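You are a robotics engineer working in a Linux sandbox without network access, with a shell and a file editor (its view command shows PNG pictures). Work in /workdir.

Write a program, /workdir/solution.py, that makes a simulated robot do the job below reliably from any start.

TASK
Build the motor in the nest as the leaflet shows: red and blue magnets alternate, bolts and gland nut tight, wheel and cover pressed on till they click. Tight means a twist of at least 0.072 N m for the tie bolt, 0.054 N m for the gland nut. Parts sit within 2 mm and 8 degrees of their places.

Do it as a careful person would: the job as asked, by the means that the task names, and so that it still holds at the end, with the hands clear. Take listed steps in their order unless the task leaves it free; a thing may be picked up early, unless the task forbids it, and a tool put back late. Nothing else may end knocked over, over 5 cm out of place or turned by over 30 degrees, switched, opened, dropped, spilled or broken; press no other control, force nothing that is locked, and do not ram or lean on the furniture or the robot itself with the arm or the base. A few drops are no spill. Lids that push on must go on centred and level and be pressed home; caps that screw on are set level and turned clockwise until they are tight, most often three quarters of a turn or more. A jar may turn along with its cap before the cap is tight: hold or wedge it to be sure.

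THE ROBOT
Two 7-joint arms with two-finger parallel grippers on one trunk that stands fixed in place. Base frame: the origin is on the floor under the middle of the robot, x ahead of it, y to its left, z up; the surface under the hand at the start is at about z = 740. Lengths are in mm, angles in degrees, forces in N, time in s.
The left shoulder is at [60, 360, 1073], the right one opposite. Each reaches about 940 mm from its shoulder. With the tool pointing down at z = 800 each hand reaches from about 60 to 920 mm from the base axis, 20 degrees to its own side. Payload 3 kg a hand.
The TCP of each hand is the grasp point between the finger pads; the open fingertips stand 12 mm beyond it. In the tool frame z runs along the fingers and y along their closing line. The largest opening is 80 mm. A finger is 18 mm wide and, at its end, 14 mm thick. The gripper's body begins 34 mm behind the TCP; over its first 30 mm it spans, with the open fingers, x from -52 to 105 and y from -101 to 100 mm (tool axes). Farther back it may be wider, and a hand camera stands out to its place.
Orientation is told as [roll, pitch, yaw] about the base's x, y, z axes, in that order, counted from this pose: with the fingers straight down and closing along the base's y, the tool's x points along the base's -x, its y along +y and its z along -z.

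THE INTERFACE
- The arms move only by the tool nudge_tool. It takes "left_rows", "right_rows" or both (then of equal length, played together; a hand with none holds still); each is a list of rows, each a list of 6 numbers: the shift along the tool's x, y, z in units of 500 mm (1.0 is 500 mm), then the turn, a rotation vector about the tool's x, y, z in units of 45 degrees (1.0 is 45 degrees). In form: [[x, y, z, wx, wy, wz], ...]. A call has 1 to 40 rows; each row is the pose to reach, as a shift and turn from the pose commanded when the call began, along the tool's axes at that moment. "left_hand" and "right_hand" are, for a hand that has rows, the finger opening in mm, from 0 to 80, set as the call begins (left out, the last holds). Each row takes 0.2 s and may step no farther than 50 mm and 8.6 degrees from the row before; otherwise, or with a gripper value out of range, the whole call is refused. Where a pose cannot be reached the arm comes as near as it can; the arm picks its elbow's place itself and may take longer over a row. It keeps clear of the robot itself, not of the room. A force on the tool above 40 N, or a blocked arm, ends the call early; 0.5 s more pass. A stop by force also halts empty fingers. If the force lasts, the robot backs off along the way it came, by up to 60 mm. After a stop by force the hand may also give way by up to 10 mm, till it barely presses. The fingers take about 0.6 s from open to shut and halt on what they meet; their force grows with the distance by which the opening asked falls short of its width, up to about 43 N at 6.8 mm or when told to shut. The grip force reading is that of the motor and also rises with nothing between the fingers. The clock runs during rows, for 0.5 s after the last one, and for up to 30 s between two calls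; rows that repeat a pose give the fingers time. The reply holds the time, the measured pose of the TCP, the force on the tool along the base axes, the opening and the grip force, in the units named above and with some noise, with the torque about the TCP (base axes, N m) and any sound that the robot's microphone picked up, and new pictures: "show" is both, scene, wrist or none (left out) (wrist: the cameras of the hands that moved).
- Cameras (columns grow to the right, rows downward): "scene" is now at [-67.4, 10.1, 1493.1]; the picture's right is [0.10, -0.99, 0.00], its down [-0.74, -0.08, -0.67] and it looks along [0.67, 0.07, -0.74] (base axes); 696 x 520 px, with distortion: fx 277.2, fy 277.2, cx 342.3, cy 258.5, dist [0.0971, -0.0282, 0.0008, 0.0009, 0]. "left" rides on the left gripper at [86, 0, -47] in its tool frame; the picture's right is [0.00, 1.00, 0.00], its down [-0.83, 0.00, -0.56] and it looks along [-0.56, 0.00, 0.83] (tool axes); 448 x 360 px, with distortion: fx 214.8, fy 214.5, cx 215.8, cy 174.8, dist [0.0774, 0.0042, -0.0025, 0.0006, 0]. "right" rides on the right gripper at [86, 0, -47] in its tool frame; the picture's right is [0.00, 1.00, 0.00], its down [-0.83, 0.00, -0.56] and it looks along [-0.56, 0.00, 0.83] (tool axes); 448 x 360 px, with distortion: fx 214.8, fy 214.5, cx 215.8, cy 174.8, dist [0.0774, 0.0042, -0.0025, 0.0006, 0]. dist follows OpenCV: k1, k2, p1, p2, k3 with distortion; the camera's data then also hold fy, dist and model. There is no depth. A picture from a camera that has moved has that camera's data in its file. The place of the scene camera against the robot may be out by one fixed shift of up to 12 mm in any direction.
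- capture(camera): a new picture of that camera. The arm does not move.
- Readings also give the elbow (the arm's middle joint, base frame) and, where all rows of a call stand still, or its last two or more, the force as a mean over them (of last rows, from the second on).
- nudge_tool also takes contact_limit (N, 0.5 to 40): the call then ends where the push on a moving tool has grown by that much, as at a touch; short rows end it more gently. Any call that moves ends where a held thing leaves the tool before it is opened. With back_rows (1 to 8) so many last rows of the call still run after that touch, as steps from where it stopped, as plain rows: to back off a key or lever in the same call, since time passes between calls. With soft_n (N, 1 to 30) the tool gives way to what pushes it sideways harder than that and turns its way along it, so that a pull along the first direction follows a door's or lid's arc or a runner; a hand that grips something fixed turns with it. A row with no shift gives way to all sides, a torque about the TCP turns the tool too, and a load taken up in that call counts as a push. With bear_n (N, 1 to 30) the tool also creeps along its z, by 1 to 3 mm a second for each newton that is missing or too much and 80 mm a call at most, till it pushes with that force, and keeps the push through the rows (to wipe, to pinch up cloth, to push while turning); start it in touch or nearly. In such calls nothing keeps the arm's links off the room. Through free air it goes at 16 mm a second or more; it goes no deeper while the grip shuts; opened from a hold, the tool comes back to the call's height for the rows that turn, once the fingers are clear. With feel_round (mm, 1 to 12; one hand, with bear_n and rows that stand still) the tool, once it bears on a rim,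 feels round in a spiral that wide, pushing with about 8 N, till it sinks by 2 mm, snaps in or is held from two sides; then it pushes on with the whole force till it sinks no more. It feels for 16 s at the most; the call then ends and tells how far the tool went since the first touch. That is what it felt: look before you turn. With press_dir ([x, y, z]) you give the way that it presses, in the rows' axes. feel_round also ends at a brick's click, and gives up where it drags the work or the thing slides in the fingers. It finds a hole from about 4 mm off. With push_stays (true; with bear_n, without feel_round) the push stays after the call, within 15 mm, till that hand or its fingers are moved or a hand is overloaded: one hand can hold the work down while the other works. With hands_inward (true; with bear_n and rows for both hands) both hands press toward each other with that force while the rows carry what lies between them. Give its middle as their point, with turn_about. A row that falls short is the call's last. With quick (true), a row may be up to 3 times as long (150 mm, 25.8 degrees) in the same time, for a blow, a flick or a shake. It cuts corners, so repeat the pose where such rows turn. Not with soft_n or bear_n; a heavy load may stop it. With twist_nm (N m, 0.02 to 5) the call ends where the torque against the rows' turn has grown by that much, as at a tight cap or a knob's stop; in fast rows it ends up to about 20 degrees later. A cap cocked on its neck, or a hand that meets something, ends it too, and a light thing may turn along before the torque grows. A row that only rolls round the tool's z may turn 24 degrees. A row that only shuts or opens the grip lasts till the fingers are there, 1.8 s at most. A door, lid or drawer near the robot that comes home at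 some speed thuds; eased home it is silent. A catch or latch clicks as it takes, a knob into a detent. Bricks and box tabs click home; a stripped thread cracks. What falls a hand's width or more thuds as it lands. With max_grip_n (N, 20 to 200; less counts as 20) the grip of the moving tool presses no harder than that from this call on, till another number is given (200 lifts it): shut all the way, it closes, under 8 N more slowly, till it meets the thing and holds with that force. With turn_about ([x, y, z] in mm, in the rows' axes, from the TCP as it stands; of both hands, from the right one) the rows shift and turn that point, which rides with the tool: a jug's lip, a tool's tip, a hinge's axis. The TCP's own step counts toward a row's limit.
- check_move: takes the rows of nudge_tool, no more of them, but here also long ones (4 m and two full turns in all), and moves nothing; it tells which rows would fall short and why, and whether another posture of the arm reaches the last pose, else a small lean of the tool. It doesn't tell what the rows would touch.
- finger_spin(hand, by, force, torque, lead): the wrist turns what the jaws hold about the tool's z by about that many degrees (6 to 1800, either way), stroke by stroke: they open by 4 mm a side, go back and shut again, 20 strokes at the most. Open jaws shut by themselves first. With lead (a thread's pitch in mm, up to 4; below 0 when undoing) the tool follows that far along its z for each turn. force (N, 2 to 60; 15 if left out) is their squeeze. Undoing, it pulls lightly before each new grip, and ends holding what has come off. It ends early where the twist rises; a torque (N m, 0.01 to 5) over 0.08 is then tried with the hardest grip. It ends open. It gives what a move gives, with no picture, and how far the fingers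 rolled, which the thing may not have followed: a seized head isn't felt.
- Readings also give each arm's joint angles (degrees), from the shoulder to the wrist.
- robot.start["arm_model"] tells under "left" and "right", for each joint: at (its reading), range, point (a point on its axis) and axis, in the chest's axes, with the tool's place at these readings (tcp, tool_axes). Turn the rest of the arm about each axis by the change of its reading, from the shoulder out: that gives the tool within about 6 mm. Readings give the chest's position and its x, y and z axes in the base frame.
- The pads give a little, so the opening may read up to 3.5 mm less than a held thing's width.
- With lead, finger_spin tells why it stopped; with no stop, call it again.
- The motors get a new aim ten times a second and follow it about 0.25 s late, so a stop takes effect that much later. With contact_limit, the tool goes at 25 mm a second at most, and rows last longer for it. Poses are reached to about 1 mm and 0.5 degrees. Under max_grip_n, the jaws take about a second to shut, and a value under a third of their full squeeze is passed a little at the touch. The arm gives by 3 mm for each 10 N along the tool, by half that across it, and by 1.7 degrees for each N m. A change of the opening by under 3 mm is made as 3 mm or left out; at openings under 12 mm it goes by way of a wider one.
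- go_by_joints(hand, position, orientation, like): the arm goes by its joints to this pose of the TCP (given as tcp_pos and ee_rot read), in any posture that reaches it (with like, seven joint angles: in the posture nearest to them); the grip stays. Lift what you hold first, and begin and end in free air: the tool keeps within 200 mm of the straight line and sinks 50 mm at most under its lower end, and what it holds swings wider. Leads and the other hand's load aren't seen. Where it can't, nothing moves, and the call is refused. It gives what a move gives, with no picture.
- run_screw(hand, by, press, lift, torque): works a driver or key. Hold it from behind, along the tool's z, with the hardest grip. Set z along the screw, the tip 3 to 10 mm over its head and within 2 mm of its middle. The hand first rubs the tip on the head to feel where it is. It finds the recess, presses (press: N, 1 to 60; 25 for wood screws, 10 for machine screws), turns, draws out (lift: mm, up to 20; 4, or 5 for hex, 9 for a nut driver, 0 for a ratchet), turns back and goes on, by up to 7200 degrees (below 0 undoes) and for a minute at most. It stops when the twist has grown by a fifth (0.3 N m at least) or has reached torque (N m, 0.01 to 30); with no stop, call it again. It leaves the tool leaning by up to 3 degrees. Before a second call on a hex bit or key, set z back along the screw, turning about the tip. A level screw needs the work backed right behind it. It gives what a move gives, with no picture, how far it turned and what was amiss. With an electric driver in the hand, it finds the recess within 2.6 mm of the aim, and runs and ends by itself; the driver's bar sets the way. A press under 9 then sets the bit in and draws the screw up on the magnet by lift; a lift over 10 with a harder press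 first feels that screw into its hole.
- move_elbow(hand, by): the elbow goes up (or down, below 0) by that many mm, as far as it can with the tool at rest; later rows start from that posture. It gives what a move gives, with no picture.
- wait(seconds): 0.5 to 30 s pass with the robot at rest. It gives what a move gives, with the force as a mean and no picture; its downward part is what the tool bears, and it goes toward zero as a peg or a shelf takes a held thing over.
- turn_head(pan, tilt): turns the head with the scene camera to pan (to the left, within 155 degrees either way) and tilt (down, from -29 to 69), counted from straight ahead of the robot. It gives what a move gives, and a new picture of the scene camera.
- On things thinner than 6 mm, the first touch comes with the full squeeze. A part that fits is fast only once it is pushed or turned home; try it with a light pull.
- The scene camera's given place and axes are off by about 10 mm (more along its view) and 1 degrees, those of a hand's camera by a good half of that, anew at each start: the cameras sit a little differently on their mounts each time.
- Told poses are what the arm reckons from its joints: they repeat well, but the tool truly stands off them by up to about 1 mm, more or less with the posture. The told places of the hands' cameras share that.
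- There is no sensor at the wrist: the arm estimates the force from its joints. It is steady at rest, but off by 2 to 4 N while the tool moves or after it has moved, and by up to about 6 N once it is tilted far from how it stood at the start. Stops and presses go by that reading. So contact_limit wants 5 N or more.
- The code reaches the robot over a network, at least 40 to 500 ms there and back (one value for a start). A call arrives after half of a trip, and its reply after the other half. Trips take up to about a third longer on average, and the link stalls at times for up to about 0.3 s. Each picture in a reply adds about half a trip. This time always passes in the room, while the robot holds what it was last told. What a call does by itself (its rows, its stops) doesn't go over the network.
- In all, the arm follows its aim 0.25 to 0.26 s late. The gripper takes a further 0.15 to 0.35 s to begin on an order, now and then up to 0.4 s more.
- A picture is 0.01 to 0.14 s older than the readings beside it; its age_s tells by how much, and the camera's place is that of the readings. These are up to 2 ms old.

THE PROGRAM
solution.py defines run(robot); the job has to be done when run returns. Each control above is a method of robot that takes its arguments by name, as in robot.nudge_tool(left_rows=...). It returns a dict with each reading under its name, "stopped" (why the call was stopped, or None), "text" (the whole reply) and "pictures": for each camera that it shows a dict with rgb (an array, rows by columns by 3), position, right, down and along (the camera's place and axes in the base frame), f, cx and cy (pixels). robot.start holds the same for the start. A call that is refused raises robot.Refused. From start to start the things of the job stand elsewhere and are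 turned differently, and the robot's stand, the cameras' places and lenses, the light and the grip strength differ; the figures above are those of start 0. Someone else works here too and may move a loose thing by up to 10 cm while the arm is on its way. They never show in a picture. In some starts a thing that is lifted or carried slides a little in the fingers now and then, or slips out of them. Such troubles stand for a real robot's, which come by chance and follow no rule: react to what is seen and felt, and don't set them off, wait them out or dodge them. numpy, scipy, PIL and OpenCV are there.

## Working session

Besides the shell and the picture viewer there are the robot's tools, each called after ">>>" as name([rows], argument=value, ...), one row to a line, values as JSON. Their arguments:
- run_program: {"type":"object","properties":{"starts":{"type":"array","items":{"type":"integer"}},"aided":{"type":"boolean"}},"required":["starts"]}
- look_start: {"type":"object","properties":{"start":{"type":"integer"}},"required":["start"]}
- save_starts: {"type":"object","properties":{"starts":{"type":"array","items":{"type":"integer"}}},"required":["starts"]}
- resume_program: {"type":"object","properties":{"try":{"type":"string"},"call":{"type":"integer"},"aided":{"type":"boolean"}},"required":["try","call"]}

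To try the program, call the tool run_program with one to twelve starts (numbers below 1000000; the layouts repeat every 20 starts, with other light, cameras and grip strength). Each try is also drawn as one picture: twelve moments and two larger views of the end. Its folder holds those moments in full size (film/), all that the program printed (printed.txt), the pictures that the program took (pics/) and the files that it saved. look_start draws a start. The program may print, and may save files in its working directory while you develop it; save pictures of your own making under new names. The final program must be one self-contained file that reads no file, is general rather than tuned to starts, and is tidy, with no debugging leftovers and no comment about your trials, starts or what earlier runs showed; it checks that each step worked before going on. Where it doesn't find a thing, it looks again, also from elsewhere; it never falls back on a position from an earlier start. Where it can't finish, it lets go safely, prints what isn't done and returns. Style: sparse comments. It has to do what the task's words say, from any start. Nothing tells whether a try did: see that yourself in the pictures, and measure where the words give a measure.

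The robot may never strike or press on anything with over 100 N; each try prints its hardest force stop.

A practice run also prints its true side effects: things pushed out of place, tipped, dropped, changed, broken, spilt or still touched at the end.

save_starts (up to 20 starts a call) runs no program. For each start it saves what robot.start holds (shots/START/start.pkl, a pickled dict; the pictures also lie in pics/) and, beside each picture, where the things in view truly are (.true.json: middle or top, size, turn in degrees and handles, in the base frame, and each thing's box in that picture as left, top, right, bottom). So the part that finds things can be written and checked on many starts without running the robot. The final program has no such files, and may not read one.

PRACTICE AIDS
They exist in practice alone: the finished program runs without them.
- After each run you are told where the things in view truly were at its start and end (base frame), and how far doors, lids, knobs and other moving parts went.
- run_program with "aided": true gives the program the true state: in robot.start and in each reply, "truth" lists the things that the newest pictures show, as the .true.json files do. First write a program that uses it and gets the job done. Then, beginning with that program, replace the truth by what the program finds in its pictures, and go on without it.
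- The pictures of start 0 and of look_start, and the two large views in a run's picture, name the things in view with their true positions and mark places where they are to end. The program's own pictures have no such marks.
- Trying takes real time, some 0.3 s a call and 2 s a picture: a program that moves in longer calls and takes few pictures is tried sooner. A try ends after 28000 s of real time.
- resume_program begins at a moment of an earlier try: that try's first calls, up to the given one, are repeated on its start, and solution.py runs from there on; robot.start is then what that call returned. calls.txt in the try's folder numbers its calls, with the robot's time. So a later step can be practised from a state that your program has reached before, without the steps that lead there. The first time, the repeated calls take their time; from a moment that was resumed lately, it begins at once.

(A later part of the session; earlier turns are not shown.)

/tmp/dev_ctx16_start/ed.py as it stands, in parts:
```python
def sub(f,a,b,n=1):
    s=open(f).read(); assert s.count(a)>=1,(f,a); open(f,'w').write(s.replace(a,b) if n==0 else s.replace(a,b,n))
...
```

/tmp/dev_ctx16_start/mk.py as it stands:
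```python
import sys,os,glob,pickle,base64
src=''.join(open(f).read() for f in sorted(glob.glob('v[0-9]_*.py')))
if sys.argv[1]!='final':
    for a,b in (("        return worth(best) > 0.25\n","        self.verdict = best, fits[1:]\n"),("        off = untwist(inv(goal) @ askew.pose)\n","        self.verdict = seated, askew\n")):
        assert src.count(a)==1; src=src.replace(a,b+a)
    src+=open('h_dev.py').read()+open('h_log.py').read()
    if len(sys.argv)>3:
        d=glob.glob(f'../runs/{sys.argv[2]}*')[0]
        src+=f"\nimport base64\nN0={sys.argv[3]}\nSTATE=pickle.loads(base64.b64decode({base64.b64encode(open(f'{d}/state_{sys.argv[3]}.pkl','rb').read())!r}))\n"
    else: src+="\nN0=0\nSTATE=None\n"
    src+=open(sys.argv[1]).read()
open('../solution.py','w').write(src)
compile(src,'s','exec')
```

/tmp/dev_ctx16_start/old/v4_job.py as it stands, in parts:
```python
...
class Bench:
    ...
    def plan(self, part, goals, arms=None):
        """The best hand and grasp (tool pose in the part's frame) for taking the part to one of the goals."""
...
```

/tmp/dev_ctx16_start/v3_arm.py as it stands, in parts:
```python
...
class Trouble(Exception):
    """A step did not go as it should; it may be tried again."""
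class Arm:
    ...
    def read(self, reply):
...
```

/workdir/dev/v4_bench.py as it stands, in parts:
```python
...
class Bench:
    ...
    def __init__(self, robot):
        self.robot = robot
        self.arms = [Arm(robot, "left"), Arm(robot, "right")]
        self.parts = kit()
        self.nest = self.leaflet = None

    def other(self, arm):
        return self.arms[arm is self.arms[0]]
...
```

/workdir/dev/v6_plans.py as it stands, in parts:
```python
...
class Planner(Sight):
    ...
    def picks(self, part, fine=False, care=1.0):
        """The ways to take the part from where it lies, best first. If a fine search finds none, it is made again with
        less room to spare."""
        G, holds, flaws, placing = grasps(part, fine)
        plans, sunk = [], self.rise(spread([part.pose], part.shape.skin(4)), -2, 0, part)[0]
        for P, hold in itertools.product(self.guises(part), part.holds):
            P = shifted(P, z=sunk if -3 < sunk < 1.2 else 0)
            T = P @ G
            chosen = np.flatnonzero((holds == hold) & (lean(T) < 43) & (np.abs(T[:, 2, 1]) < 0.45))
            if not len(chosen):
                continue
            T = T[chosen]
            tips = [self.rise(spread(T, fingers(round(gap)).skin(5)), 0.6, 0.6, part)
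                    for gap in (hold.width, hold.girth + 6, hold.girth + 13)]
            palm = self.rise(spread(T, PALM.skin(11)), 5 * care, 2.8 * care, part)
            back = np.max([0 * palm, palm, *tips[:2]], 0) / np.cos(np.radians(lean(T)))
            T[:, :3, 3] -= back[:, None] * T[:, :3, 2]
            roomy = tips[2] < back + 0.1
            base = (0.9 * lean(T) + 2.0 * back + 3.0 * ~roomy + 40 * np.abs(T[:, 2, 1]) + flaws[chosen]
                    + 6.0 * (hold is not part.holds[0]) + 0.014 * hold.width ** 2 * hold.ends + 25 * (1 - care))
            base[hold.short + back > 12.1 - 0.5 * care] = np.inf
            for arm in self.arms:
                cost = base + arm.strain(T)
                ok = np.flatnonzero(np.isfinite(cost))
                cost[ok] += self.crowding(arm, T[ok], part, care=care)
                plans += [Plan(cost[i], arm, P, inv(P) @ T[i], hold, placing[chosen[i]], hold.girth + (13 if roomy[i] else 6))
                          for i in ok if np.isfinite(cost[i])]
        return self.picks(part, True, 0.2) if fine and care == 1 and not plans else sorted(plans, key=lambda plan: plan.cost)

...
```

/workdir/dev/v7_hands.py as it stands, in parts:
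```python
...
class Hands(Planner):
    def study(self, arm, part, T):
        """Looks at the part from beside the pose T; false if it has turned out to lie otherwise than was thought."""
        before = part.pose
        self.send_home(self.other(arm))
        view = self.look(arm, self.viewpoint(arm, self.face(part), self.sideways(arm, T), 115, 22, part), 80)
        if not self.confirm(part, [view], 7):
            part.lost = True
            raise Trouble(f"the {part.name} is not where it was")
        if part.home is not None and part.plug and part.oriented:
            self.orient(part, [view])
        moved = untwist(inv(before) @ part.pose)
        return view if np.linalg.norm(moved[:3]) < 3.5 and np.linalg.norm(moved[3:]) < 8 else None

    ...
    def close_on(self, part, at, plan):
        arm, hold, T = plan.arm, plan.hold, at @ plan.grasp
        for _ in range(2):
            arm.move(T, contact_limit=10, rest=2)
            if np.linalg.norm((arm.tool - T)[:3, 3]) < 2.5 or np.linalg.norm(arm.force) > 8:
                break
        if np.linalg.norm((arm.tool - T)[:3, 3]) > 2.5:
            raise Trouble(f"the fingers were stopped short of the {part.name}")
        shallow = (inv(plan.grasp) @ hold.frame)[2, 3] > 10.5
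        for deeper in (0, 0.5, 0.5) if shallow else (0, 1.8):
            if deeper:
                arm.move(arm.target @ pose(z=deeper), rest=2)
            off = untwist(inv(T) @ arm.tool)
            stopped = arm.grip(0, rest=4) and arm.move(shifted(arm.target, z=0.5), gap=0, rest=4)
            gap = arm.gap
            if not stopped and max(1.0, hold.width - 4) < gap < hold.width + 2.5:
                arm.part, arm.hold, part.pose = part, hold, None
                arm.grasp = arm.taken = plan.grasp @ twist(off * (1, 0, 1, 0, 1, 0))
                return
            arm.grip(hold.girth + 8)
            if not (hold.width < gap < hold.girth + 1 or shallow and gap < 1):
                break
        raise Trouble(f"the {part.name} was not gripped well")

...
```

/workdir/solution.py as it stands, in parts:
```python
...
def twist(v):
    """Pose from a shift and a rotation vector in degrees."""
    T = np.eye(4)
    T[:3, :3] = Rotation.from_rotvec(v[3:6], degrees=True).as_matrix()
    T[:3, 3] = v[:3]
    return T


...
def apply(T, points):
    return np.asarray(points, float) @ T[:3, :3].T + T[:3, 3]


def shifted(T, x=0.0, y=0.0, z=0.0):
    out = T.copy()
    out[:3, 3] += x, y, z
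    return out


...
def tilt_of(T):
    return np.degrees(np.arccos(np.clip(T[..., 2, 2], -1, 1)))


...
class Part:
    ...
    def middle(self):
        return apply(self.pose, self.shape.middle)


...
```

```bash
cd /workdir/dev; cp -r /workdir/dev /tmp/dev_ctx17_start; cat ed.py; python3 - <<'E'
exec(open('ed.py').read())
sub('v4_bench.py',"        self.nest = self.leaflet = None\n","        self.nest = self.leaflet = None\n        self.missed = []\n")
sub('v7_hands.py',"""        arm, hold, T = plan.arm, plan.hold, at @ plan.grasp
        for _ in range(2):
""","""        arm, hold, T = plan.arm, plan.hold, at @ plan.grasp
        self.missed.append(T)
        for _ in range(2):
""")
sub('v7_hands.py',"""                arm.grasp = arm.taken = plan.grasp @ twist(off * (1, 0, 1, 0, 1, 0))
                return
""","""                arm.grasp = arm.taken = plan.grasp @ twist(off * (1, 0, 1, 0, 1, 0))
                self.missed.pop()
                return
""")
sub('v7_hands.py',"""            raise Trouble(f"the {part.name} is not where it was")
        T = part.pose @ plan.grasp
        way =""","""            raise Trouble(f"the {part.name} is not where it was")
        if abs(tilt_of(part.pose) - 90) < 10:
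            part.pose = shifted(part.pose, z=min(0, apply(plan.pose, part.shape.middle)[2] - part.middle[2]))
        T = part.pose @ plan.grasp
        way =""")
sub('v6_plans.py',"""            base[hold.short + back > 12.1 - 0.5 * care] = np.inf
""","""            base[hold.short + back > 12.1 - 0.5 * care] = np.inf
            for M in self.missed:
                base += 10 * ((np.linalg.norm((T - M)[:, :3, 3], axis=1) < 7) & (np.abs(T[:, :3, 1] @ M[:3, 1]) > 0.97))
""")
sub('v6_plans.py','''"""The ways to take the part from where it lies, best first. If a fine search finds none, it is made again with
        less room to spare."""''','''"""The ways to take the part from where it lies, best first; grips like one that has missed come later.
        If a fine search finds none, it is made again with less room to spare."""''')
E
cat v3_arm.py; python3 mk.py final; python3 -m pyflakes ../solution.py 2>&1 | head; wc ../solution.py
```

```text
def sub(f,a,b,n=1):
    s=open(f).read(); assert s.count(a)>=1,(f,a); open(f,'w').write(s.replace(a,b) if n==0 else s.replace(a,b,n))
def cut(f,a,b,new):
    s=open(f).read(); i=s.index(a); j=s.index(b,i+1) if b else len(s); open(f,'w').write(s[:i]+new+s[j:])


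# ---------------------------------------------------------------- arms

TABLE = 740.0
MOUNT = pose(85.8, 0, -47.3) @ pose(yaw=90, roll=-34.27)
WRIST_BACK, WRIST_OUT, UPPER_ARM, FOREARM, STRETCH = 207.0, 88.0, 326.6, 392.8, 712.0

# The hand in the tool's frame.
PALM = Shape(Slab(box(22, 101), -64, -34), Slab(box(11, 20, -41), -64, -34), Slab(box(18, 16, 88), -75, -33),
             Slab(box(25, 8, 47), -80, -58))
CUFF = Shape(Slab(box(32, 103), -105, -64), Slab(box(11, 20, -41), -105, -64), Slab(Disc(50), -265, -105))
HAND_SKIN = np.vstack([PALM.skin(11), CUFF.skin(30)])

# The wrist and the forearm's underside: back along the forearm, toward the robot's middle, up.
WRIST_SKIN = np.array([(x, y, z) for y in range(-68, 137, 34) for x, z in Disc(61).p[::2]]
                      + [(x, y, z) for x, low, high in ((45, -20, 135), (85, 0, 125), (125, -10, 110), (165, -50, 90), (210, -60, 70))
                         for y, z in zip(np.linspace(low, high, 5), (-30, -56, -60, -56, -30))])


@functools.lru_cache(None)
def fingers(gap, grown=0.0):
    steps = ((9, 0, 14.6, 6, 12), (9, 0, 18, -6, 6), (9.5, 4, 21, -14, -6), (10.5, 4, 26, -34, -14))
    return Shape(*(Slab(box(a + grown, (outer - inner) / 2 + grown, 0, side * (gap + inner + outer) / 2), z0, z1 + grown / 2)
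                   for side in (-1, 1) for a, inner, outer, z0, z1 in steps))


def hand_at(T, gap):
    return [(shape, T) for shape in (fingers(round(gap), 1.0), PALM, CUFF)]


def heading(T):
    return yaw_of(T @ DOWN)


def lean(T):
    return tilt_of(T @ DOWN)


class Trouble(Exception):
    """A step did not go as it should; it may be tried again."""


class Arm:
    """One arm. Its poses are in the frame that its camera's reported place defines."""

    def __init__(self, robot, side):
        self.robot, self.side = robot, side
        self.sign = 1 if side == "left" else -1
        start = robot.start
        model = start["arm_model"][side]
        chest, axes = np.array(start["chest position"]), np.array(start["chest axes"])
        self.pivots, self.axes = chest + model["point"] @ axes, model["axis"] @ axes
        self.zero, self.limits, self.shoulder = np.array(model["at"]), np.array(model["range"]).T, self.pivots[0]
        self.end = pose(*chest + model["tcp"] @ axes)
        self.end[:3, :3] = Rotation.from_matrix((model["tool_axes"] @ axes).T).as_matrix()
        self.home = pose(360, self.sign * 380, 1090) @ DOWN
        self.fix, self.shift, self.bias = np.eye(4), np.zeros(3), np.zeros(3)
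        self.part = self.grasp = self.taken = self.hold = None
        self.clicks, self.cramped = 0, False
        self.read(start)
        self.aim = self.told.copy()
        self.opening = self.gap
        off = untwist(inv(self.told @ MOUNT) @ View(start["pictures"][side]).told)[:3]
        self.mount = MOUNT @ pose(*(off - 0.5 * np.sign(off)) * (np.abs(off) > 1.7))

    def read(self, reply):
        key = self.side + "_"
        roll, pitch, yaw = reply[key + "ee_rot"]
        self.told = pose(*reply[key + "tcp_pos"], yaw, roll, pitch) @ DOWN
        self.force = np.array(reply[key + "contact_force"], float)
        self.gap, self.joints = reply[key + "finger_gap"], np.array(reply[key + "joint angles"])
        self.reply = reply
        self.clicks += any("heard" in line and ("click" in line or "snap" in line) for line in reply["text"].splitlines())
        return reply

    @property
    def tool(self):
        return shifted(self.told, *-self.bias)

    @property
    def target(self):
        return shifted(self.aim, *-self.bias)

    @property
    def load(self):
        """The pose of the part in the hand."""
        return self.tool @ inv(self.grasp)

    def chain(self, joints):
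        """The tool's pose and the joints' pivots and axes at these angles."""
        turns = Rotation.from_rotvec(self.axes * (joints - self.zero)[:, None], degrees=True).as_matrix()
        T, pivots, axes = np.eye(4), [], []
        for turn, pivot, axis in zip(turns, self.pivots, self.axes):
            pivots.append(apply(T, pivot))
            axes.append(T[:3, :3] @ axis)
            T = T @ np.block([[turn, (pivot - turn @ pivot)[:, None]], [0, 0, 0, 1]])
        return T @ self.end, np.array(pivots), np.array(axes)

    def posture(self, T):
        """Joint angles for this pose with the elbow well up, or None."""
        joints = easy = np.array([-self.sign * self.bearing(T), 10, 0, 115, 0, 60, np.clip(self.swing(T), -190, 100)])
        stiff = 0.002 * np.array([0.3, 0.1, 2.0, 0.1, 0.5, 0.1, 0.02])
        for _ in range(40):
            now, pivots, axes = self.chain(joints)
            J = np.vstack([np.radians(np.cross(axes, now[:3, 3] - pivots)).T, 4 * axes.T])
            error = np.r_[T[:3, 3] - now[:3, 3], 4 * untwist(T @ inv(now))[3:]]
            step = np.linalg.solve(J.T @ J + np.diag(stiff + 0.02), J.T @ error + stiff * (easy - joints))
            joints = np.clip(joints + step / max(1, np.abs(step).max() / 25), self.limits[0] + 6, self.limits[1] - 6)
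            if np.abs(step).max() < 0.3:
                break
        return joints if np.linalg.norm(error) < 3 else None

    def bearing(self, T):
        return np.degrees(np.arctan2(T[..., 1, 3] - self.shoulder[1], T[..., 0, 3] - self.shoulder[0]))

    def swing(self, T):
        """The last joint's angle for this pose, about: it can go from -209 to 119."""
        return wrap(self.sign * (heading(T) - self.bearing(T)) + 45) - 45

    def wrist(self, T):
        axis = T[..., :3, 2]
        centre = T[..., :3, 3] - WRIST_BACK * axis
        return centre + WRIST_OUT * square_to(self.shoulder - centre, axis)

    def stretch(self, T):
        return np.linalg.norm(self.wrist(T) - self.shoulder, axis=-1)

    def forearm(self, wrist):
        """The way from the wrist back along the forearm, with the elbow up."""
        d = self.shoulder - wrist
        far = np.linalg.norm(d, axis=-1, keepdims=True)
        angle = np.arccos(np.clip((FOREARM ** 2 + far ** 2 - UPPER_ARM ** 2) / (2 * FOREARM * far), -1, 1)) + np.radians(12.1)
        return d / far * np.cos(angle) + square_to(UP, d / far) * np.sin(angle)

    def bend(self, T):
        """The sixth joint's angle for this pose with the elbow up, about: it can go down to -33."""
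        wrist, axis = self.wrist(T), T[..., :3, 2]
        out = unit((wrist - self.shoulder) * (1, 1, 0))
        hand, arm = (np.arctan2((way * out).sum(-1), way[..., 2]) for way in (axis, -self.forearm(wrist)))
        aside = np.abs((axis * np.cross(UP, out)).sum(-1))
        return np.where(aside > 0.7, 90 * aside, wrap(np.degrees(hand - arm)))

    def strain(self, T):
        """How awkward the pose is for this arm; endless where it is out of reach."""
        stretch, swing, across = self.stretch(T), np.abs(self.swing(T) + 45), -self.sign * T[..., 1, 3]
        cost = (0.4 * np.maximum(0, stretch - 690) + 0.004 * stretch + 0.015 * np.abs(self.swing(T))
                + 0.1 * np.maximum(0, swing - 128) + 0.02 * np.maximum(0, across))
        free = (across < 110 + 0.6 * np.maximum(0, T[..., 0, 3] - 430)) & (self.bend(T) > -28)
        return np.where((stretch > 195) & (stretch < STRETCH) & (swing < 152) & free, cost, np.inf)

    def body(self, poses):
        """Points on the hand, the wrist and the forearm."""
        poses = np.asarray(poses)
        axis, wrist = poses[:, :3, 2], self.wrist(poses)
        centre = poses[:, :3, 3] - WRIST_BACK * axis
        bent = (self.bend(poses) > 20)[:, None]
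        for _ in range(2):
            wrist = np.where(bent, centre + WRIST_OUT * square_to(self.forearm(wrist), axis), wrist)
        inward = self.sign * unit(np.cross(wrist - centre, axis))
        back = square_to(self.forearm(wrist), inward)
        frame = np.stack([back, inward, self.sign * np.cross(back, inward)], 1)
        return np.concatenate([spread(poses, HAND_SKIN), wrist[:, None] + WRIST_SKIN @ frame], 1)

    def drawn_in(self, T, spare=4.0, least=0.0):
        """The pose, moved level toward the shoulder as far as the reach demands, or out to the least stretch."""
        back = unit(np.r_[self.shoulder[:2] - T[:2, 3], 0])
        for _ in range(3):
            stretch = self.stretch(T)
            T = shifted(T, *back * (stretch - np.clip(stretch, least, STRETCH - spare)))
        return T

    def leaned(self, T, pivot, spare=6.0):
        """The pose, leaned about the pivot toward the shoulder as far as the reach demands."""
        axis = unit(np.cross(UP, self.shoulder - pivot))
        for angle in np.arange(0, 45, 0.5):
            P = about(pivot, axis * angle) @ T
            if self.stretch(P) < STRETCH - spare:
                break
        return P

    def between(self, A, B, step=40.0, turn=7.5):
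        """Poses from A to B, turning the way that the wrist allows."""
        spin = self.sign * (self.swing(B) - self.swing(A)) + self.bearing(B) - self.bearing(A)
        lean_a, lean_b = (untwist(pose(yaw=-heading(T)) @ T @ DOWN)[3:] for T in (A, B))
        if abs(wrap(spin)) < 12:
            spin = wrap(spin)
        angle = abs(spin) * (1 + np.radians(max(lean(A), lean(B))) / 3) + np.linalg.norm(lean_b - lean_a)
        n = int(max(1, np.ceil(np.linalg.norm(B[:3, 3] - A[:3, 3]) / step), np.ceil(angle / turn)))
        return [pose(*A[:3, 3] + s * (B[:3, 3] - A[:3, 3]), heading(A) + s * spin)
                @ twist(np.r_[0, 0, 0, lean_a + s * (lean_b - lean_a)]) @ DOWN for s in np.arange(1, n + 1) / n]

    def call(self, name, **arguments):
        """A control that leaves the arm where it has come to."""
        try:
            reply = self.read(getattr(self.robot, name)(hand=self.side, **arguments))
        except self.robot.Refused:
            self.read(self.robot.wait(seconds=0.5))
            raise
        finally:
            self.aim = self.told.copy()
        self.check_hold()
        return reply

    def play(self, poses, gap=None, rest=0, show=False, **options):
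        """Runs through the poses; returns the reason if the arm was stopped on the way."""
        poses = [shifted(T, *self.bias) for T in poses]
        poses += [poses[-1]] * rest
        if gap is not None:
            self.opening = options[self.side + "_hand"] = float(np.clip(gap, 0, 80))
        stopped = None
        while poses and not stopped:
            steps = [untwist(inv(self.aim) @ T) for T in poses[:40]]
            n = next((i for i, s in enumerate(steps) if np.linalg.norm(s[3:]) > 120), len(steps))
            if show and n == len(poses):
                options["show"] = "wrist"
            options[self.side + "_rows"] = [[float(v) for v in np.r_[s[:3] / 500, s[3:] / 45]] for s in steps[:n]]
            stopped = self.read(self.robot.nudge_tool(**options))["stopped"]
            options.pop(self.side + "_hand", None)
            self.aim, poses = poses[n - 1], poses[n:]
            miss = untwist(inv(self.aim) @ self.told)
            if not stopped and (np.linalg.norm(miss[:3]) > 16 or np.linalg.norm(miss[3:]) > 8) and "bear_n" not in options:
                stopped, self.cramped = "fell short", True
        if stopped or "bear_n" in options:
            self.aim = self.told.copy()
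        elif rest >= 2 and np.linalg.norm(self.force) < 5 and "contact_limit" not in options:
            self.aim = self.aim @ twist(miss * (0.8, 0.8, 0.8, 0.5, 0.5, 0.5))
        self.check_hold()
        if "blocked" in (stopped or ""):
            self.lift_elbow()
        return stopped

    def check_hold(self):
        if self.part and (self.gap < max(1.0, 0.3 * self.hold.width) or "left the tool" in (self.reply["stopped"] or "")):
            part, self.part = self.part, None
            part.pose, part.lost = self.load, True
            raise Trouble(f"the {part.name} slipped out of the {self.side} hand")

    def move(self, T, step=40.0, **options):
        return self.play(self.between(self.target, T, step), **options)

    def swing_to(self, T):
        """Goes to T by the joints, which also puts the elbow up again."""
        goal = shifted(T, *self.bias)
        angles = Rotation.from_matrix((goal @ DOWN)[:3, :3]).as_euler("xyz", degrees=True)
        like, self.cramped = self.posture(T), False
        return self.call("go_by_joints", position=goal[:3, 3].tolist(), orientation=angles.tolist(),
                         **({} if like is None else {"like": like.tolist()}))["stopped"]

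    def lift_elbow(self):
        """Brings the elbow up again where it has drifted to a side."""
        pivots = self.chain(self.joints)[1]
        axis, out = unit(pivots[5] - pivots[0]), pivots[3] - pivots[0]
        out -= axis * (out @ axis)
        droop, aim = np.linalg.norm(out) * np.hypot(*axis[:2]) - out[2], self.aim
        if droop > (40 if self.part else 12):
            self.call("move_elbow", by=float(droop))
            self.aim = aim

    def grip(self, gap, rest=3, **options):
        return self.play([self.target], gap=gap, rest=rest, **options)

    def bear(self, force, rest, **options):
        """Pushes straight down with that force, then eases off. What is over 30 N is added only if no click has come."""
        way, clicks = {"press_dir": (-self.aim[2, :3]).tolist()} if lean(self.aim) > 2 else {}, self.clicks
        self.play([self.target], rest=rest, bear_n=min(force, 30), **way, **options)
        if force > 30 and self.clicks == clicks:
            self.play([shifted(self.target, z=(30 - force) / 3)], rest=2)
        self.play([self.target], rest=4, bear_n=3, **way)

    def view(self):
        """The picture that came with the last reply, or a new one."""
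        if self.side not in (self.reply.get("pictures") or {}):
            self.play([self.target], rest=2, show=True)
        view = View(self.reply["pictures"][self.side], self.fix, self.shift)
        view.tool = view.told @ inv(self.mount)
        view.blockers = [(fingers(round(self.gap), 1.0), view.tool)]
        self.bias += 0.7 * (self.told[:3, 3] - view.tool[:3, 3] - self.bias)
        return view
python3.13: No module named pyflakes
  2182  14716 117153 ../solution.py
```

>>> run_program(starts=[440,441,442,443,444,445,446,447,448,449,450,451], aided=false)

```text
start 440: the program ran to its end; ended at 1373 s after 400 calls; force stops 2, the hardest at 40 N; side effects: none; picture: runs/046_start440/film.png
truly, at the start (base frame, mm): front flange middle [596.0, 248.0, 747.0], turned -81.0 degrees; wound stator middle [731.0, 636.0, 766.0], turned -71.0 degrees; rear shield middle [785.0, 540.0, 752.0], turned 77.0 degrees; slotted rotor middle [476.0, 79.0, 797.0], turned -7.0 degrees; sealed bearing middle [700.0, 361.0, 761.0], turned -90.0 degrees; sealed bearing middle [700.0, 419.0, 761.0], turned -90.0 degrees; balance ring middle [700.0, 477.0, 761.0], turned -90.0 degrees; preload washer middle [700.0, 535.0, 758.0], turned -90.0 degrees; red magnet middle [570.0, 34.0, 759.0], turned -90.0 degrees; blue magnet middle [570.0, -38.0, 759.0], turned -90.0 degrees; red magnet middle [570.0, -2.0, 759.0], turned -90.0 degrees; blue magnet middle [570.0, -74.0, 759.0], turned -90.0 degrees; hall board middle [585.0, -160.0, 761.0], turned -90.0 degrees; tie bolt middle [725.0, 59.0, 779.0], turned -90.0 degrees; tie bolt middle [725.0, 23.0, 779.0], turned -90.0 degrees; tie bolt middle [725.0, -13.0, 779.0], turned -90.0 degrees
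truly, at the end (base frame, mm): front flange middle [620.0, 150.0, 784.0], turned -90.0 degrees; wound stator middle [617.0, 150.0, 814.0], turned -89.0 degrees; rear shield middle [620.0, 149.0, 849.0], turned 90.0 degrees; tie bolt middle [643.0, 174.0, 819.0], turned -129.0 degrees; tie bolt middle [596.0, 173.0, 819.0], turned 90.0 degrees; tie bolt middle [596.0, 126.0, 819.0], turned -168.0 degrees; tie bolt middle [643.0, 127.0, 819.0], turned -139.0 degrees; encoder cover middle [620.0, 149.0, 866.0], turned -158.0 degrees; gland nut middle [620.0, 149.0, 885.0], turned 28.0 degrees; cross screwdriver middle [720.0, -244.0, 841.0], turned -90.0 degrees
truly, parts that move: way bar (green end pushed in: it drives in; red: o slides from -5 (shut) to 5 (open) mm: 5 at the start, 5 to 5 on the way, 5 at the end
the bolt 4 did not go in
the motor is built

start 441: the program ran to its end; ended at 1717 s after 477 calls; force stops 1, the hardest at 40 N; side effects: none; picture: runs/046_start441/film.png
truly, at the start (base frame, mm): front flange middle [503.0, -61.0, 747.0], turned -89.0 degrees; wound stator middle [666.0, 546.0, 766.0], turned 24.0 degrees; rear shield middle [635.0, 359.0, 752.0], turned 159.0 degrees; slotted rotor middle [659.0, 242.0, 797.0], turned -158.0 degrees; sealed bearing middle [750.0, 311.0, 761.0], turned -90.0 degrees; sealed bearing middle [750.0, 369.0, 761.0], turned -90.0 degrees; balance ring middle [750.0, 427.0, 761.0], turned -90.0 degrees; preload washer middle [750.0, 485.0, 758.0], turned -90.0 degrees; red magnet middle [620.0, -16.0, 759.0], turned -90.0 degrees; blue magnet middle [620.0, -88.0, 759.0], turned -90.0 degrees; red magnet middle [620.0, -52.0, 759.0], turned -90.0 degrees; blue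 magnet middle [620.0, -124.0, 759.0], turned -90.0 degrees; hall board middle [635.0, -210.0, 761.0], turned -90.0 degrees; tie bolt middle [775.0, 9.0, 779.0], turned -90.0 degrees; tie bolt middle [775.0, -27.0, 779.0], turned -90.0 degrees; tie bolt middle [775.0, -63.0, 779.0], turned -90.0 degrees
truly, at the end (base frame, mm): front flange middle [670.0, 99.0, 784.0], turned -90.0 degrees; wound stator middle [667.0, 99.0, 814.0], turned -90.0 degrees; rear shield middle [669.0, 100.0, 849.0], turned -180.0 degrees; tie bolt middle [693.0, 123.0, 819.0], turned 161.0 degrees; tie bolt middle [646.0, 123.0, 819.0], turned 47.0 degrees; tie bolt middle [646.0, 76.0, 819.0], turned 159.0 degrees; tie bolt middle [693.0, 76.0, 819.0], turned 131.0 degrees; encoder cover middle [669.0, 100.0, 866.0], turned 104.0 degrees; gland nut middle [669.0, 100.0, 885.0], turned 97.0 degrees
the motor is built

start 442: the program ran to its end; ended at 1415 s after 392 calls; force stops 0; side effects: none; picture: runs/046_start442/film.png
truly, at the start (base frame, mm): front flange middle [860.0, -36.0, 747.0], turned 23.0 degrees; wound stator middle [614.0, 393.0, 766.0], turned 19.0 degrees; rear shield middle [443.0, 85.0, 752.0], turned -21.0 degrees; slotted rotor middle [755.0, 418.0, 797.0], turned 124.0 degrees; sealed bearing middle [800.0, 161.0, 761.0], turned -90.0 degrees; sealed bearing middle [800.0, 219.0, 761.0], turned -90.0 degrees; balance ring middle [800.0, 277.0, 761.0], turned -90.0 degrees; preload washer middle [799.0, 335.0, 758.0], turned -94.0 degrees; red magnet middle [670.0, -166.0, 759.0], turned -90.0 degrees; blue magnet middle [670.0, -238.0, 759.0], turned -90.0 degrees; red magnet middle [670.0, -202.0, 759.0], turned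 -90.0 degrees; blue magnet middle [670.0, -274.0, 759.0], turned -90.0 degrees; hall board middle [685.0, -360.0, 761.0], turned -90.0 degrees; tie bolt middle [825.0, -141.0, 779.0], turned -90.0 degrees; tie bolt middle [825.0, -177.0, 779.0], turned -90.0 degrees; tie bolt middle [825.0, -213.0, 779.0], turned -90.0 degrees
truly, at the end (base frame, mm): front flange middle [720.0, -51.0, 784.0], turned 0.0 degrees; wound stator middle [718.0, -50.0, 814.0], turned -91.0 degrees; rear shield middle [720.0, -50.0, 849.0], turned -1.0 degrees; slotted rotor middle [721.0, -51.0, 809.0], turned 87.0 degrees; preload washer middle [721.0, -50.0, 846.0], turned -131.0 degrees; hall board middle [721.0, -50.0, 858.0], turned -91.0 degrees; tie bolt middle [744.0, -27.0, 819.0], turned 62.0 degrees; tie bolt middle [697.0, -27.0, 819.0], turned 105.0 degrees; tie bolt middle [697.0, -74.0, 819.0], turned 140.0 degrees; tie bolt middle [744.0, -74.0, 819.0], turned 134.0 degrees; encoder wheel middle [721.0, -51.0, 864.0], turned -76.0 degrees; encoder cover middle [720.0, -50.0, 866.0], turned -90.0 degrees; gland nut middle [720.0, -50.0, 885.0], turned -128.0 degrees
the stator is not where it was
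the motor is built

start 443: the program ran to its end; ended at 1635 s after 438 calls; force stops 0; side effects: none; picture: runs/046_start443/film.png
truly, at the start (base frame, mm): front flange middle [745.0, 54.0, 747.0], turned -174.0 degrees; wound stator middle [770.0, 483.0, 766.0], turned 69.0 degrees; rear shield middle [493.0, 400.0, 752.0], turned 144.0 degrees; slotted rotor middle [565.0, 24.0, 803.0], turned -96.0 degrees; sealed bearing middle [700.0, 211.0, 761.0], turned -90.0 degrees; sealed bearing middle [700.0, 269.0, 761.0], turned -90.0 degrees; balance ring middle [700.0, 327.0, 761.0], turned -90.0 degrees; preload washer middle [701.0, 384.0, 758.0], turned -90.0 degrees; red magnet middle [570.0, -116.0, 759.0], turned -90.0 degrees; blue magnet middle [570.0, -188.0, 759.0], turned -90.0 degrees; red magnet middle [570.0, -152.0, 759.0], turned -90.0 degrees; blue magnet middle [570.0, -224.0, 759.0], turned -90.0 degrees; hall board middle [585.0, -310.0, 761.0], turned -90.0 degrees; tie bolt middle [725.0, -91.0, 779.0], turned -90.0 degrees; tie bolt middle [725.0, -127.0, 779.0], turned -90.0 degrees; tie bolt middle [725.0, -163.0, 779.0], turned -90.0 degrees
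truly, at the end (base frame, mm): front flange middle [620.0, 0.0, 784.0], turned 180.0 degrees; wound stator middle [618.0, 0.0, 814.0], turned -90.0 degrees; rear shield middle [620.0, 0.0, 849.0], turned 90.0 degrees; slotted rotor middle [620.0, 0.0, 809.0], turned -93.0 degrees; preload washer middle [620.0, 0.0, 846.0], turned -131.0 degrees; tie bolt middle [643.0, 23.0, 819.0], turned -104.0 degrees; tie bolt middle [596.0, 23.0, 819.0], turned 99.0 degrees; tie bolt middle [596.0, -24.0, 819.0], turned 146.0 degrees; tie bolt middle [643.0, -24.0, 819.0], turned 142.0 degrees; encoder cover middle [620.0, 0.0, 866.0], turned 105.0 degrees; gland nut middle [620.0, 0.0, 885.0], turned 114.0 degrees; electric cross screwdriver middle [722.0, -306.0, 899.0], turned -90.0 degrees; cross screwdriver middle [720.0, -394.0, 841.0], turned -90.0 degrees; way bar (green end pushed in: it drives in; red: o middle [716.0, -307.0, 849.0], slid to 5.0 (shut -5.0, open 5.0)
truly, parts that move: way bar (green end pushed in: it drives in; red: o slides from -5 (shut) to 5 (open) mm: 5 at the start, 5 to 5 on the way, 5 at the end; electric cross screwdriver shaft turns from 0 (shut) to 360 (open) degrees: 0 at the start, 0 to 0 on the way, 0 at the end
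the shield slipped out of the left hand
the motor is built

start 444: the program ran to its end; ended at 1311 s after 383 calls; force stops 0; side effects: none; picture: runs/046_start444/film.png
truly, at the start (base frame, mm): front flange middle [514.0, 90.0, 747.0], turned -45.0 degrees; wound stator middle [621.0, -22.0, 766.0], turned -8.0 degrees; rear shield middle [905.0, 293.0, 752.0], turned 80.0 degrees; slotted rotor middle [582.0, 313.0, 797.0], turned -66.0 degrees; sealed bearing middle [800.0, 161.0, 761.0], turned -90.0 degrees; sealed bearing middle [800.0, 219.0, 761.0], turned -90.0 degrees; balance ring middle [800.0, 277.0, 761.0], turned -90.0 degrees; preload washer middle [800.0, 335.0, 758.0], turned -90.0 degrees; red magnet middle [670.0, -166.0, 759.0], turned -90.0 degrees; blue magnet middle [670.0, -238.0, 759.0], turned -90.0 degrees; red magnet middle [670.0, -202.0, 759.0], turned -90.0 degrees; blue magnet middle [670.0, -274.0, 759.0], turned -90.0 degrees; hall board middle [685.0, -360.0, 761.0], turned -90.0 degrees; tie bolt middle [825.0, -141.0, 779.0], turned -90.0 degrees; tie bolt middle [825.0, -177.0, 779.0], turned -90.0 degrees; tie bolt middle [825.0, -213.0, 779.0], turned -90.0 degrees
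truly, at the end (base frame, mm): front flange middle [720.0, -50.0, 784.0], turned -90.0 degrees; wound stator middle [717.0, -50.0, 814.0], turned -90.0 degrees; rear shield middle [720.0, -51.0, 849.0], turned 90.0 degrees; tie bolt middle [743.0, -26.0, 819.0], turned -176.0 degrees; tie bolt middle [696.0, -27.0, 819.0], turned 112.0 degrees; tie bolt middle [697.0, -74.0, 819.0], turned 137.0 degrees; tie bolt middle [744.0, -73.0, 819.0], turned 127.0 degrees; encoder wheel middle [720.0, -50.0, 864.0], turned 39.0 degrees; encoder cover middle [720.0, -51.0, 866.0], turned -139.0 degrees; gland nut middle [720.0, -51.0, 885.0], turned -106.0 degrees
truly, parts that move: way bar (green end pushed in: it drives in; red: o slides from -5 (shut) to 5 (open) mm: 5 at the start, 5 to 5 on the way, 5 at the end; electric cross screwdriver shaft turns from 0 (shut) to 360 (open) degrees: -6481.8 at the start, -6481.8 to -6481.8 on the way, -6481.8 at the end
the motor is built

start 445: the program ran to its end; ended at 1350 s after 386 calls; force stops 0; side effects: none; picture: runs/046_start445/film.png
truly, at the start (base frame, mm): front flange middle [793.0, 25.0, 747.0], turned -1.0 degrees; wound stator middle [638.0, 310.0, 766.0], turned 174.0 degrees; rear shield middle [871.0, 302.0, 752.0], turned 138.0 degrees; slotted rotor middle [692.0, 395.0, 797.0], turned -175.0 degrees; sealed bearing middle [750.0, 211.0, 761.0], turned -90.0 degrees; sealed bearing middle [750.0, 269.0, 761.0], turned -90.0 degrees; balance ring middle [750.0, 327.0, 761.0], turned -90.0 degrees; preload washer middle [750.0, 385.0, 758.0], turned -90.0 degrees; red magnet middle [620.0, -116.0, 759.0], turned -90.0 degrees; blue magnet middle [620.0, -188.0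, 759.0], turned -90.0 degrees; red magnet middle [620.0, -152.0, 759.0], turned -90.0 degrees; blue magnet middle [620.0, -224.0, 759.0], turned -90.0 degrees; hall board middle [635.0, -310.0, 761.0], turned -90.0 degrees; tie bolt middle [775.0, -91.0, 779.0], turned -90.0 degrees; tie bolt middle [775.0, -127.0, 779.0], turned -90.0 degrees; tie bolt middle [775.0, -163.0, 779.0], turned -90.0 degrees
truly, at the end (base frame, mm): front flange middle [670.0, 0.0, 784.0], turned 0.0 degrees; wound stator middle [668.0, -1.0, 814.0], turned -90.0 degrees; rear shield middle [670.0, -1.0, 849.0], turned 180.0 degrees; slotted rotor middle [670.0, 0.0, 809.0], turned -179.0 degrees; preload washer middle [670.0, 0.0, 846.0], turned -126.0 degrees; hall board middle [670.0, -1.0, 858.0], turned -89.0 degrees; tie bolt middle [694.0, 23.0, 819.0], turned 60.0 degrees; tie bolt middle [647.0, 23.0, 819.0], turned 109.0 degrees; tie bolt middle [647.0, -24.0, 819.0], turned 153.0 degrees; tie bolt middle [694.0, -24.0, 819.0], turned 119.0 degrees; encoder wheel middle [670.0, 0.0, 864.0], turned 162.0 degrees; encoder cover middle [670.0, -1.0, 866.0], turned 64.0 degrees; gland nut middle [670.0, -1.0, 885.0], turned 111.0 degrees
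truly, parts that move: way bar (green end pushed in: it drives in; red: o slides from -5 (shut) to 5 (open) mm: 5 at the start, 5 to 5 on the way, 5 at the end; electric cross screwdriver shaft turns from 0 (shut) to 360 (open) degrees: 0 at the start, 0 to 0 on the way, 0 at the end
the motor is built

start 446: the program ran to its end; ended at 1566 s after 421 calls; force stops 0; side effects: none; picture: runs/046_start446/film.png
truly, at the start (base frame, mm): front flange middle [732.0, 419.0, 747.0], turned -8.0 degrees; wound stator middle [521.0, 296.0, 766.0], turned 133.0 degrees; rear shield middle [365.0, 402.0, 752.0], turned -51.0 degrees; slotted rotor middle [814.0, 367.0, 797.0], turned -44.0 degrees; sealed bearing middle [650.0, 261.0, 761.0], turned -90.0 degrees; sealed bearing middle [650.0, 319.0, 761.0], turned -90.0 degrees; balance ring middle [650.0, 377.0, 761.0], turned -90.0 degrees; preload washer middle [650.0, 436.0, 758.0], turned -77.0 degrees; red magnet middle [520.0, -66.0, 759.0], turned -90.0 degrees; blue magnet middle [520.0, -138.0, 759.0], turned -90.0 degrees; red magnet middle [520.0, -102.0, 759.0], turned -90.0 degrees; blue magnet middle [520.0, -174.0, 759.0], turned -90.0 degrees; hall board middle [535.0, -260.0, 761.0], turned -90.0 degrees; tie bolt middle [675.0, -41.0, 779.0], turned -90.0 degrees; tie bolt middle [675.0, -77.0, 779.0], turned -90.0 degrees; tie bolt middle [675.0, -113.0, 779.0], turned -90.0 degrees
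truly, at the end (base frame, mm): front flange middle [570.0, 50.0, 784.0], turned 0.0 degrees; wound stator middle [567.0, 49.0, 814.0], turned -90.0 degrees; rear shield middle [569.0, 49.0, 849.0], turned -90.0 degrees; tie bolt middle [593.0, 73.0, 819.0], turned 134.0 degrees; tie bolt middle [546.0, 73.0, 819.0], turned 101.0 degrees; tie bolt middle [546.0, 26.0, 819.0], turned 141.0 degrees; tie bolt middle [593.0, 26.0, 819.0], turned -143.0 degrees; encoder cover middle [569.0, 49.0, 866.0], turned 154.0 degrees; gland nut middle [569.0, 49.0, 885.0], turned -169.0 degrees; electric cross screwdriver middle [671.0, -257.0, 899.0], turned -90.0 degrees; cross screwdriver middle [670.0, -344.0, 841.0], turned -90.0 degrees; way bar (green end pushed in: it drives in; red: o middle [666.0, -257.0, 849.0], slid to 5.0 (shut -5.0, open 5.0); electric cross screwdriver shaft middle [670.0, -257.0, 795.0], turned to -6571.5 degrees (shut 0.0, open 360.0)
truly, parts that move: way bar (green end pushed in: it drives in; red: o slides from -5 (shut) to 5 (open) mm: 5 at the start, 5 to 5 on the way, 5 at the end; electric cross screwdriver shaft turns from 0 (shut) to 360 (open) degrees: -6571.5 at the start, -6571.5 to -6571.5 on the way, -6571.5 at the end
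the stator is not where it was
the stator slipped out of the left hand
the wheel slipped out of the right hand
the motor is built

start 447: the program ran to its end; ended at 1283 s after 374 calls; force stops 0; side effects: none; picture: runs/046_start447/film.png
truly, at the start (base frame, mm): front flange middle [728.0, 173.0, 747.0], turned -111.0 degrees; wound stator middle [447.0, -13.0, 766.0], turned -12.0 degrees; rear shield middle [718.0, 383.0, 752.0], turned 88.0 degrees; slotted rotor middle [682.0, 14.0, 797.0], turned 161.0 degrees; sealed bearing middle [650.0, 211.0, 761.0], turned -90.0 degrees; sealed bearing middle [650.0, 269.0, 761.0], turned -90.0 degrees; balance ring middle [650.0, 327.0, 761.0], turned -90.0 degrees; preload washer middle [650.0, 385.0, 758.0], turned -90.0 degrees; red magnet middle [520.0, -116.0, 759.0], turned -90.0 degrees; blue magnet middle [520.0, -188.0, 759.0], turned -90.0 degrees; red magnet middle [520.0, -152.0, 759.0], turned -90.0 degrees; blue magnet middle [520.0, -224.0, 759.0], turned -90.0 degrees; hall board middle [535.0, -310.0, 761.0], turned -90.0 degrees; tie bolt middle [675.0, -91.0, 779.0], turned -90.0 degrees; tie bolt middle [675.0, -127.0, 779.0], turned -90.0 degrees; tie bolt middle [675.0, -163.0, 779.0], turned -90.0 degrees
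truly, at the end (base frame, mm): front flange middle [570.0, 0.0, 784.0], turned -90.0 degrees; wound stator middle [568.0, 0.0, 814.0], turned -90.0 degrees; rear shield middle [570.0, 0.0, 849.0], turned 90.0 degrees; slotted rotor middle [570.0, 0.0, 809.0], turned 179.0 degrees; preload washer middle [571.0, 0.0, 846.0], turned -135.0 degrees; hall board middle [571.0, 0.0, 858.0], turned -90.0 degrees; tie bolt middle [593.0, 24.0, 819.0], turned 67.0 degrees; tie bolt middle [546.0, 23.0, 819.0], turned 45.0 degrees; tie bolt middle [547.0, -24.0, 819.0], turned 150.0 degrees; tie bolt middle [594.0, -23.0, 819.0], turned 118.0 degrees; encoder wheel middle [570.0, 0.0, 864.0], turned -100.0 degrees; encoder cover middle [570.0, 0.0, 866.0], turned -171.0 degrees; gland nut middle [570.0, 0.0, 885.0], turned 141.0 degrees; electric cross screwdriver middle [672.0, -308.0, 899.0], turned -90.0 degrees; cross screwdriver middle [670.0, -394.0, 841.0], turned -90.0 degrees; way bar (green end pushed in: it drives in; red: o middle [666.0, -308.0, 849.0], slid to 5.0 (shut -5.0, open 5.0)
truly, parts that move: way bar (green end pushed in: it drives in; red: o slides from -5 (shut) to 5 (open) mm: 5 at the start, 5 to 5 on the way, 5 at the end; electric cross screwdriver shaft turns from 0 (shut) to 360 (open) degrees: 0 at the start, 0 to 0 on the way, 0 at the end
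the motor is built

start 448: the program ran to its end; ended at 1292 s after 383 calls; force stops 1, the hardest at 40 N; side effects: none; picture: runs/046_start448/film.png
truly, at the start (base frame, mm): front flange middle [571.0, 22.0, 747.0], turned 102.0 degrees; wound stator middle [483.0, 374.0, 766.0], turned 86.0 degrees; rear shield middle [633.0, 241.0, 752.0], turned -130.0 degrees; slotted rotor middle [847.0, 305.0, 797.0], turned -102.0 degrees; sealed bearing middle [750.0, 261.0, 761.0], turned -90.0 degrees; sealed bearing middle [750.0, 319.0, 761.0], turned -90.0 degrees; balance ring middle [750.0, 377.0, 761.0], turned -90.0 degrees; preload washer middle [750.0, 435.0, 758.0], turned -90.0 degrees; red magnet middle [620.0, -66.0, 759.0], turned -90.0 degrees; blue magnet middle [620.0, -138.0, 759.0], turned -90.0 degrees; red magnet middle [620.0, -102.0, 759.0], turned -90.0 degrees; blue magnet middle [620.0, -174.0, 759.0], turned -90.0 degrees; hall board middle [635.0, -260.0, 761.0], turned -90.0 degrees; tie bolt middle [775.0, -41.0, 779.0], turned -90.0 degrees; tie bolt middle [775.0, -77.0, 779.0], turned -90.0 degrees; tie bolt middle [775.0, -113.0, 779.0], turned -90.0 degrees
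truly, at the end (base frame, mm): front flange middle [670.0, 50.0, 784.0], turned 89.0 degrees; wound stator middle [667.0, 50.0, 814.0], turned -92.0 degrees; rear shield middle [670.0, 50.0, 849.0], turned -90.0 degrees; tie bolt middle [694.0, 73.0, 819.0], turned 53.0 degrees; tie bolt middle [647.0, 74.0, 819.0], turned 33.0 degrees; tie bolt middle [646.0, 27.0, 819.0], turned 149.0 degrees; tie bolt middle [693.0, 26.0, 819.0], turned 128.0 degrees; encoder cover middle [670.0, 50.0, 866.0], turned -39.0 degrees; gland nut middle [670.0, 50.0, 885.0], turned -91.0 degrees
the motor is built

start 449: the program ran to its end; ended at 1364 s after 410 calls; force stops 0; side effects: none; picture: runs/046_start449/film.png
truly, at the start (base frame, mm): front flange middle [432.0, 396.0, 747.0], turned 0.0 degrees; wound stator middle [493.0, 283.0, 766.0], turned 150.0 degrees; rear shield middle [595.0, 463.0, 752.0], turned -99.0 degrees; slotted rotor middle [455.0, 85.0, 797.0], turned -26.0 degrees; sealed bearing middle [700.0, 311.0, 761.0], turned -90.0 degrees; sealed bearing middle [700.0, 368.0, 761.0], turned -88.0 degrees; balance ring middle [700.0, 427.0, 761.0], turned -90.0 degrees; preload washer middle [700.0, 485.0, 758.0], turned -90.0 degrees; red magnet middle [570.0, -16.0, 759.0], turned -90.0 degrees; blue magnet middle [570.0, -88.0, 759.0], turned -90.0 degrees; red magnet middle [570.0, -52.0, 759.0], turned -90.0 degrees; blue magnet middle [570.0, -124.0, 759.0], turned -90.0 degrees; hall board middle [585.0, -210.0, 761.0], turned -90.0 degrees; tie bolt middle [725.0, 9.0, 779.0], turned -90.0 degrees; tie bolt middle [725.0, -27.0, 779.0], turned -90.0 degrees; tie bolt middle [725.0, -63.0, 779.0], turned -90.0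 degrees
truly, at the end (base frame, mm): front flange middle [620.0, 100.0, 784.0], turned 0.0 degrees; wound stator middle [618.0, 100.0, 814.0], turned -90.0 degrees; rear shield middle [620.0, 100.0, 849.0], turned -89.0 degrees; tie bolt middle [643.0, 123.0, 819.0], turned -120.0 degrees; tie bolt middle [596.0, 123.0, 819.0], turned 99.0 degrees; tie bolt middle [596.0, 76.0, 819.0], turned 155.0 degrees; tie bolt middle [643.0, 76.0, 819.0], turned 132.0 degrees; encoder cover middle [620.0, 100.0, 866.0], turned 11.0 degrees; gland nut middle [620.0, 100.0, 885.0], turned -116.0 degrees; cross screwdriver middle [720.0, -294.0, 841.0], turned -90.0 degrees; electric cross screwdriver middle [718.0, -206.0, 899.0], turned -90.0 degrees
truly, parts that move: way bar (green end pushed in: it drives in; red: o slides from -5 (shut) to 5 (open) mm: 5 at the start, 5 to 5 on the way, 5 at the end; electric cross screwdriver shaft turns from 0 (shut) to 360 (open) degrees: 0 at the start, -6565.7 to 0 on the way, -6565.7 at the end
the motor is built

start 450: the program ran to its end; ended at 1426 s after 405 calls; force stops 0; side effects: none; picture: runs/046_start450/film.png
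truly, at the start (base frame, mm): front flange middle [641.0, 559.0, 747.0], turned 171.0 degrees; wound stator middle [880.0, 458.0, 766.0], turned 60.0 degrees; rear shield middle [852.0, 562.0, 752.0], turned -166.0 degrees; slotted rotor middle [830.0, 76.0, 797.0], turned -34.0 degrees; sealed bearing middle [750.0, 311.0, 761.0], turned -90.0 degrees; sealed bearing middle [750.0, 369.0, 761.0], turned -90.0 degrees; balance ring middle [750.0, 427.0, 761.0], turned -90.0 degrees; preload washer middle [750.0, 485.0, 758.0], turned -90.0 degrees; red magnet middle [620.0, -16.0, 759.0], turned -90.0 degrees; blue magnet middle [620.0, -88.0, 759.0], turned -90.0 degrees; red magnet middle [620.0, -52.0, 759.0], turned -90.0 degrees; blue magnet middle [620.0, -124.0, 759.0], turned -90.0 degrees; hall board middle [635.0, -210.0, 761.0], turned -90.0 degrees; tie bolt middle [775.0, 9.0, 779.0], turned -90.0 degrees; tie bolt middle [775.0, -27.0, 779.0], turned -90.0 degrees; tie bolt middle [775.0, -63.0, 779.0], turned -90.0 degrees
truly, at the end (base frame, mm): front flange middle [670.0, 100.0, 784.0], turned -180.0 degrees; wound stator middle [668.0, 99.0, 814.0], turned -91.0 degrees; rear shield middle [669.0, 99.0, 849.0], turned -179.0 degrees; tie bolt middle [693.0, 123.0, 819.0], turned -114.0 degrees; tie bolt middle [646.0, 123.0, 819.0], turned -112.0 degrees; tie bolt middle [646.0, 76.0, 819.0], turned 154.0 degrees; tie bolt middle [693.0, 76.0, 819.0], turned 124.0 degrees; encoder cover middle [669.0, 99.0, 866.0], turned -6.0 degrees; gland nut middle [669.0, 99.0, 885.0], turned 155.0 degrees
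truly, parts that move: way bar (green end pushed in: it drives in; red: o slides from -5 (shut) to 5 (open) mm: 5 at the start, 5 to 5 on the way, 5 at the end
the motor is built

start 451: the program ran to its end; ended at 1439 s after 401 calls; force stops 0; side effects: none; picture: runs/046_start451/film.png
truly, at the start (base frame, mm): front flange middle [570.0, 337.0, 747.0], turned -144.0 degrees; wound stator middle [521.0, 110.0, 766.0], turned -104.0 degrees; rear shield middle [447.0, 473.0, 752.0], turned 45.0 degrees; slotted rotor middle [819.0, 342.0, 797.0], turned 142.0 degrees; sealed bearing middle [750.0, 361.0, 761.0], turned -90.0 degrees; sealed bearing middle [750.0, 419.0, 761.0], turned -90.0 degrees; balance ring middle [750.0, 477.0, 761.0], turned -90.0 degrees; preload washer middle [750.0, 535.0, 758.0], turned -90.0 degrees; red magnet middle [620.0, 34.0, 759.0], turned -90.0 degrees; blue magnet middle [620.0, -38.0, 759.0], turned -90.0 degrees; red magnet middle [620.0, -2.0, 759.0], turned -90.0 degrees; blue magnet middle [620.0, -74.0, 759.0], turned -90.0 degrees; hall board middle [635.0, -160.0, 761.0], turned -90.0 degrees; tie bolt middle [775.0, 59.0, 779.0], turned -90.0 degrees; tie bolt middle [775.0, 23.0, 779.0], turned -90.0 degrees; tie bolt middle [775.0, -13.0, 779.0], turned -90.0 degrees
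truly, at the end (base frame, mm): front flange middle [670.0, 150.0, 784.0], turned -180.0 degrees; wound stator middle [667.0, 150.0, 814.0], turned -90.0 degrees; rear shield middle [670.0, 150.0, 849.0], turned 0.0 degrees; tie bolt middle [693.0, 173.0, 819.0], turned -114.0 degrees; tie bolt middle [646.0, 173.0, 819.0], turned 105.0 degrees; tie bolt middle [647.0, 126.0, 819.0], turned 149.0 degrees; tie bolt middle [694.0, 126.0, 819.0], turned 147.0 degrees; encoder cover middle [670.0, 150.0, 866.0], turned -88.0 degrees; gland nut middle [670.0, 150.0, 885.0], turned 149.0 degrees
truly, parts that move: electric cross screwdriver shaft turns from 0 (shut) to 360 (open) degrees: 0 at the start, 0 to 0 on the way, 0 at the end; way bar (green end pushed in: it drives in; red: o slides from -5 (shut) to 5 (open) mm: 5 at the start, 5 to 5 on the way, 5 at the end
the shield is not where it was
the motor is built
```

```bash
cd /workdir/runs; cp ../solution.py /tmp/solution_046.py; ls 046_start440 046_start440/film; head -c 600 046_start440/calls.txt; for s in 440 441 448; do echo == $s; grep -n -i -E "force|above 40" 046_start$s/calls.txt | cut -c1-260 | grep -v finger_spin | head -8; done
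```

```text
046_start440:
calls.txt
film
film.png
pics
printed.txt
solution.py

046_start440/film:
00_0s.png
01_34s.png
02_93s.png
03_138s.png
04_206s.png
05_326s.png
06_455s.png
07_702s.png
08_823s.png
09_967s.png
10_1204s.png
11_1373s.png
1 0.8 s nudge_tool
2 2.1 s go_by_joints
3 3.1 s nudge_tool
4 5.3 s go_by_joints
5 6.5 s turn_head
6 13.8 s nudge_tool
7 16.6 s nudge_tool
8 20.8 s nudge_tool
9 24.9 s nudge_tool
10 27.9 s nudge_tool
11 30.3 s nudge_tool
12 33.6 s nudge_tool
13 38.4 s nudge_tool
14 40.7 s nudge_tool
15 45.5 s nudge_tool
16 48.9 s nudge_tool
17 50.4 s move_elbow
18 53.4 s nudge_tool
19 56.6 s nudge_tool
20 59.9 s nudge_tool
21 64.1 s nudge_tool
22 68.2 s nudge_tool
23 71.3 s nudge_tool
24 74.5 s go_by_joints
25 79.4 s nudge_tool
26 82.0 s nudge_tool
27 86.3 s nudge_tool
28 90.4 s nudge_tool
29 93.4 s nudge_tool
== 440
== 441
== 448
```

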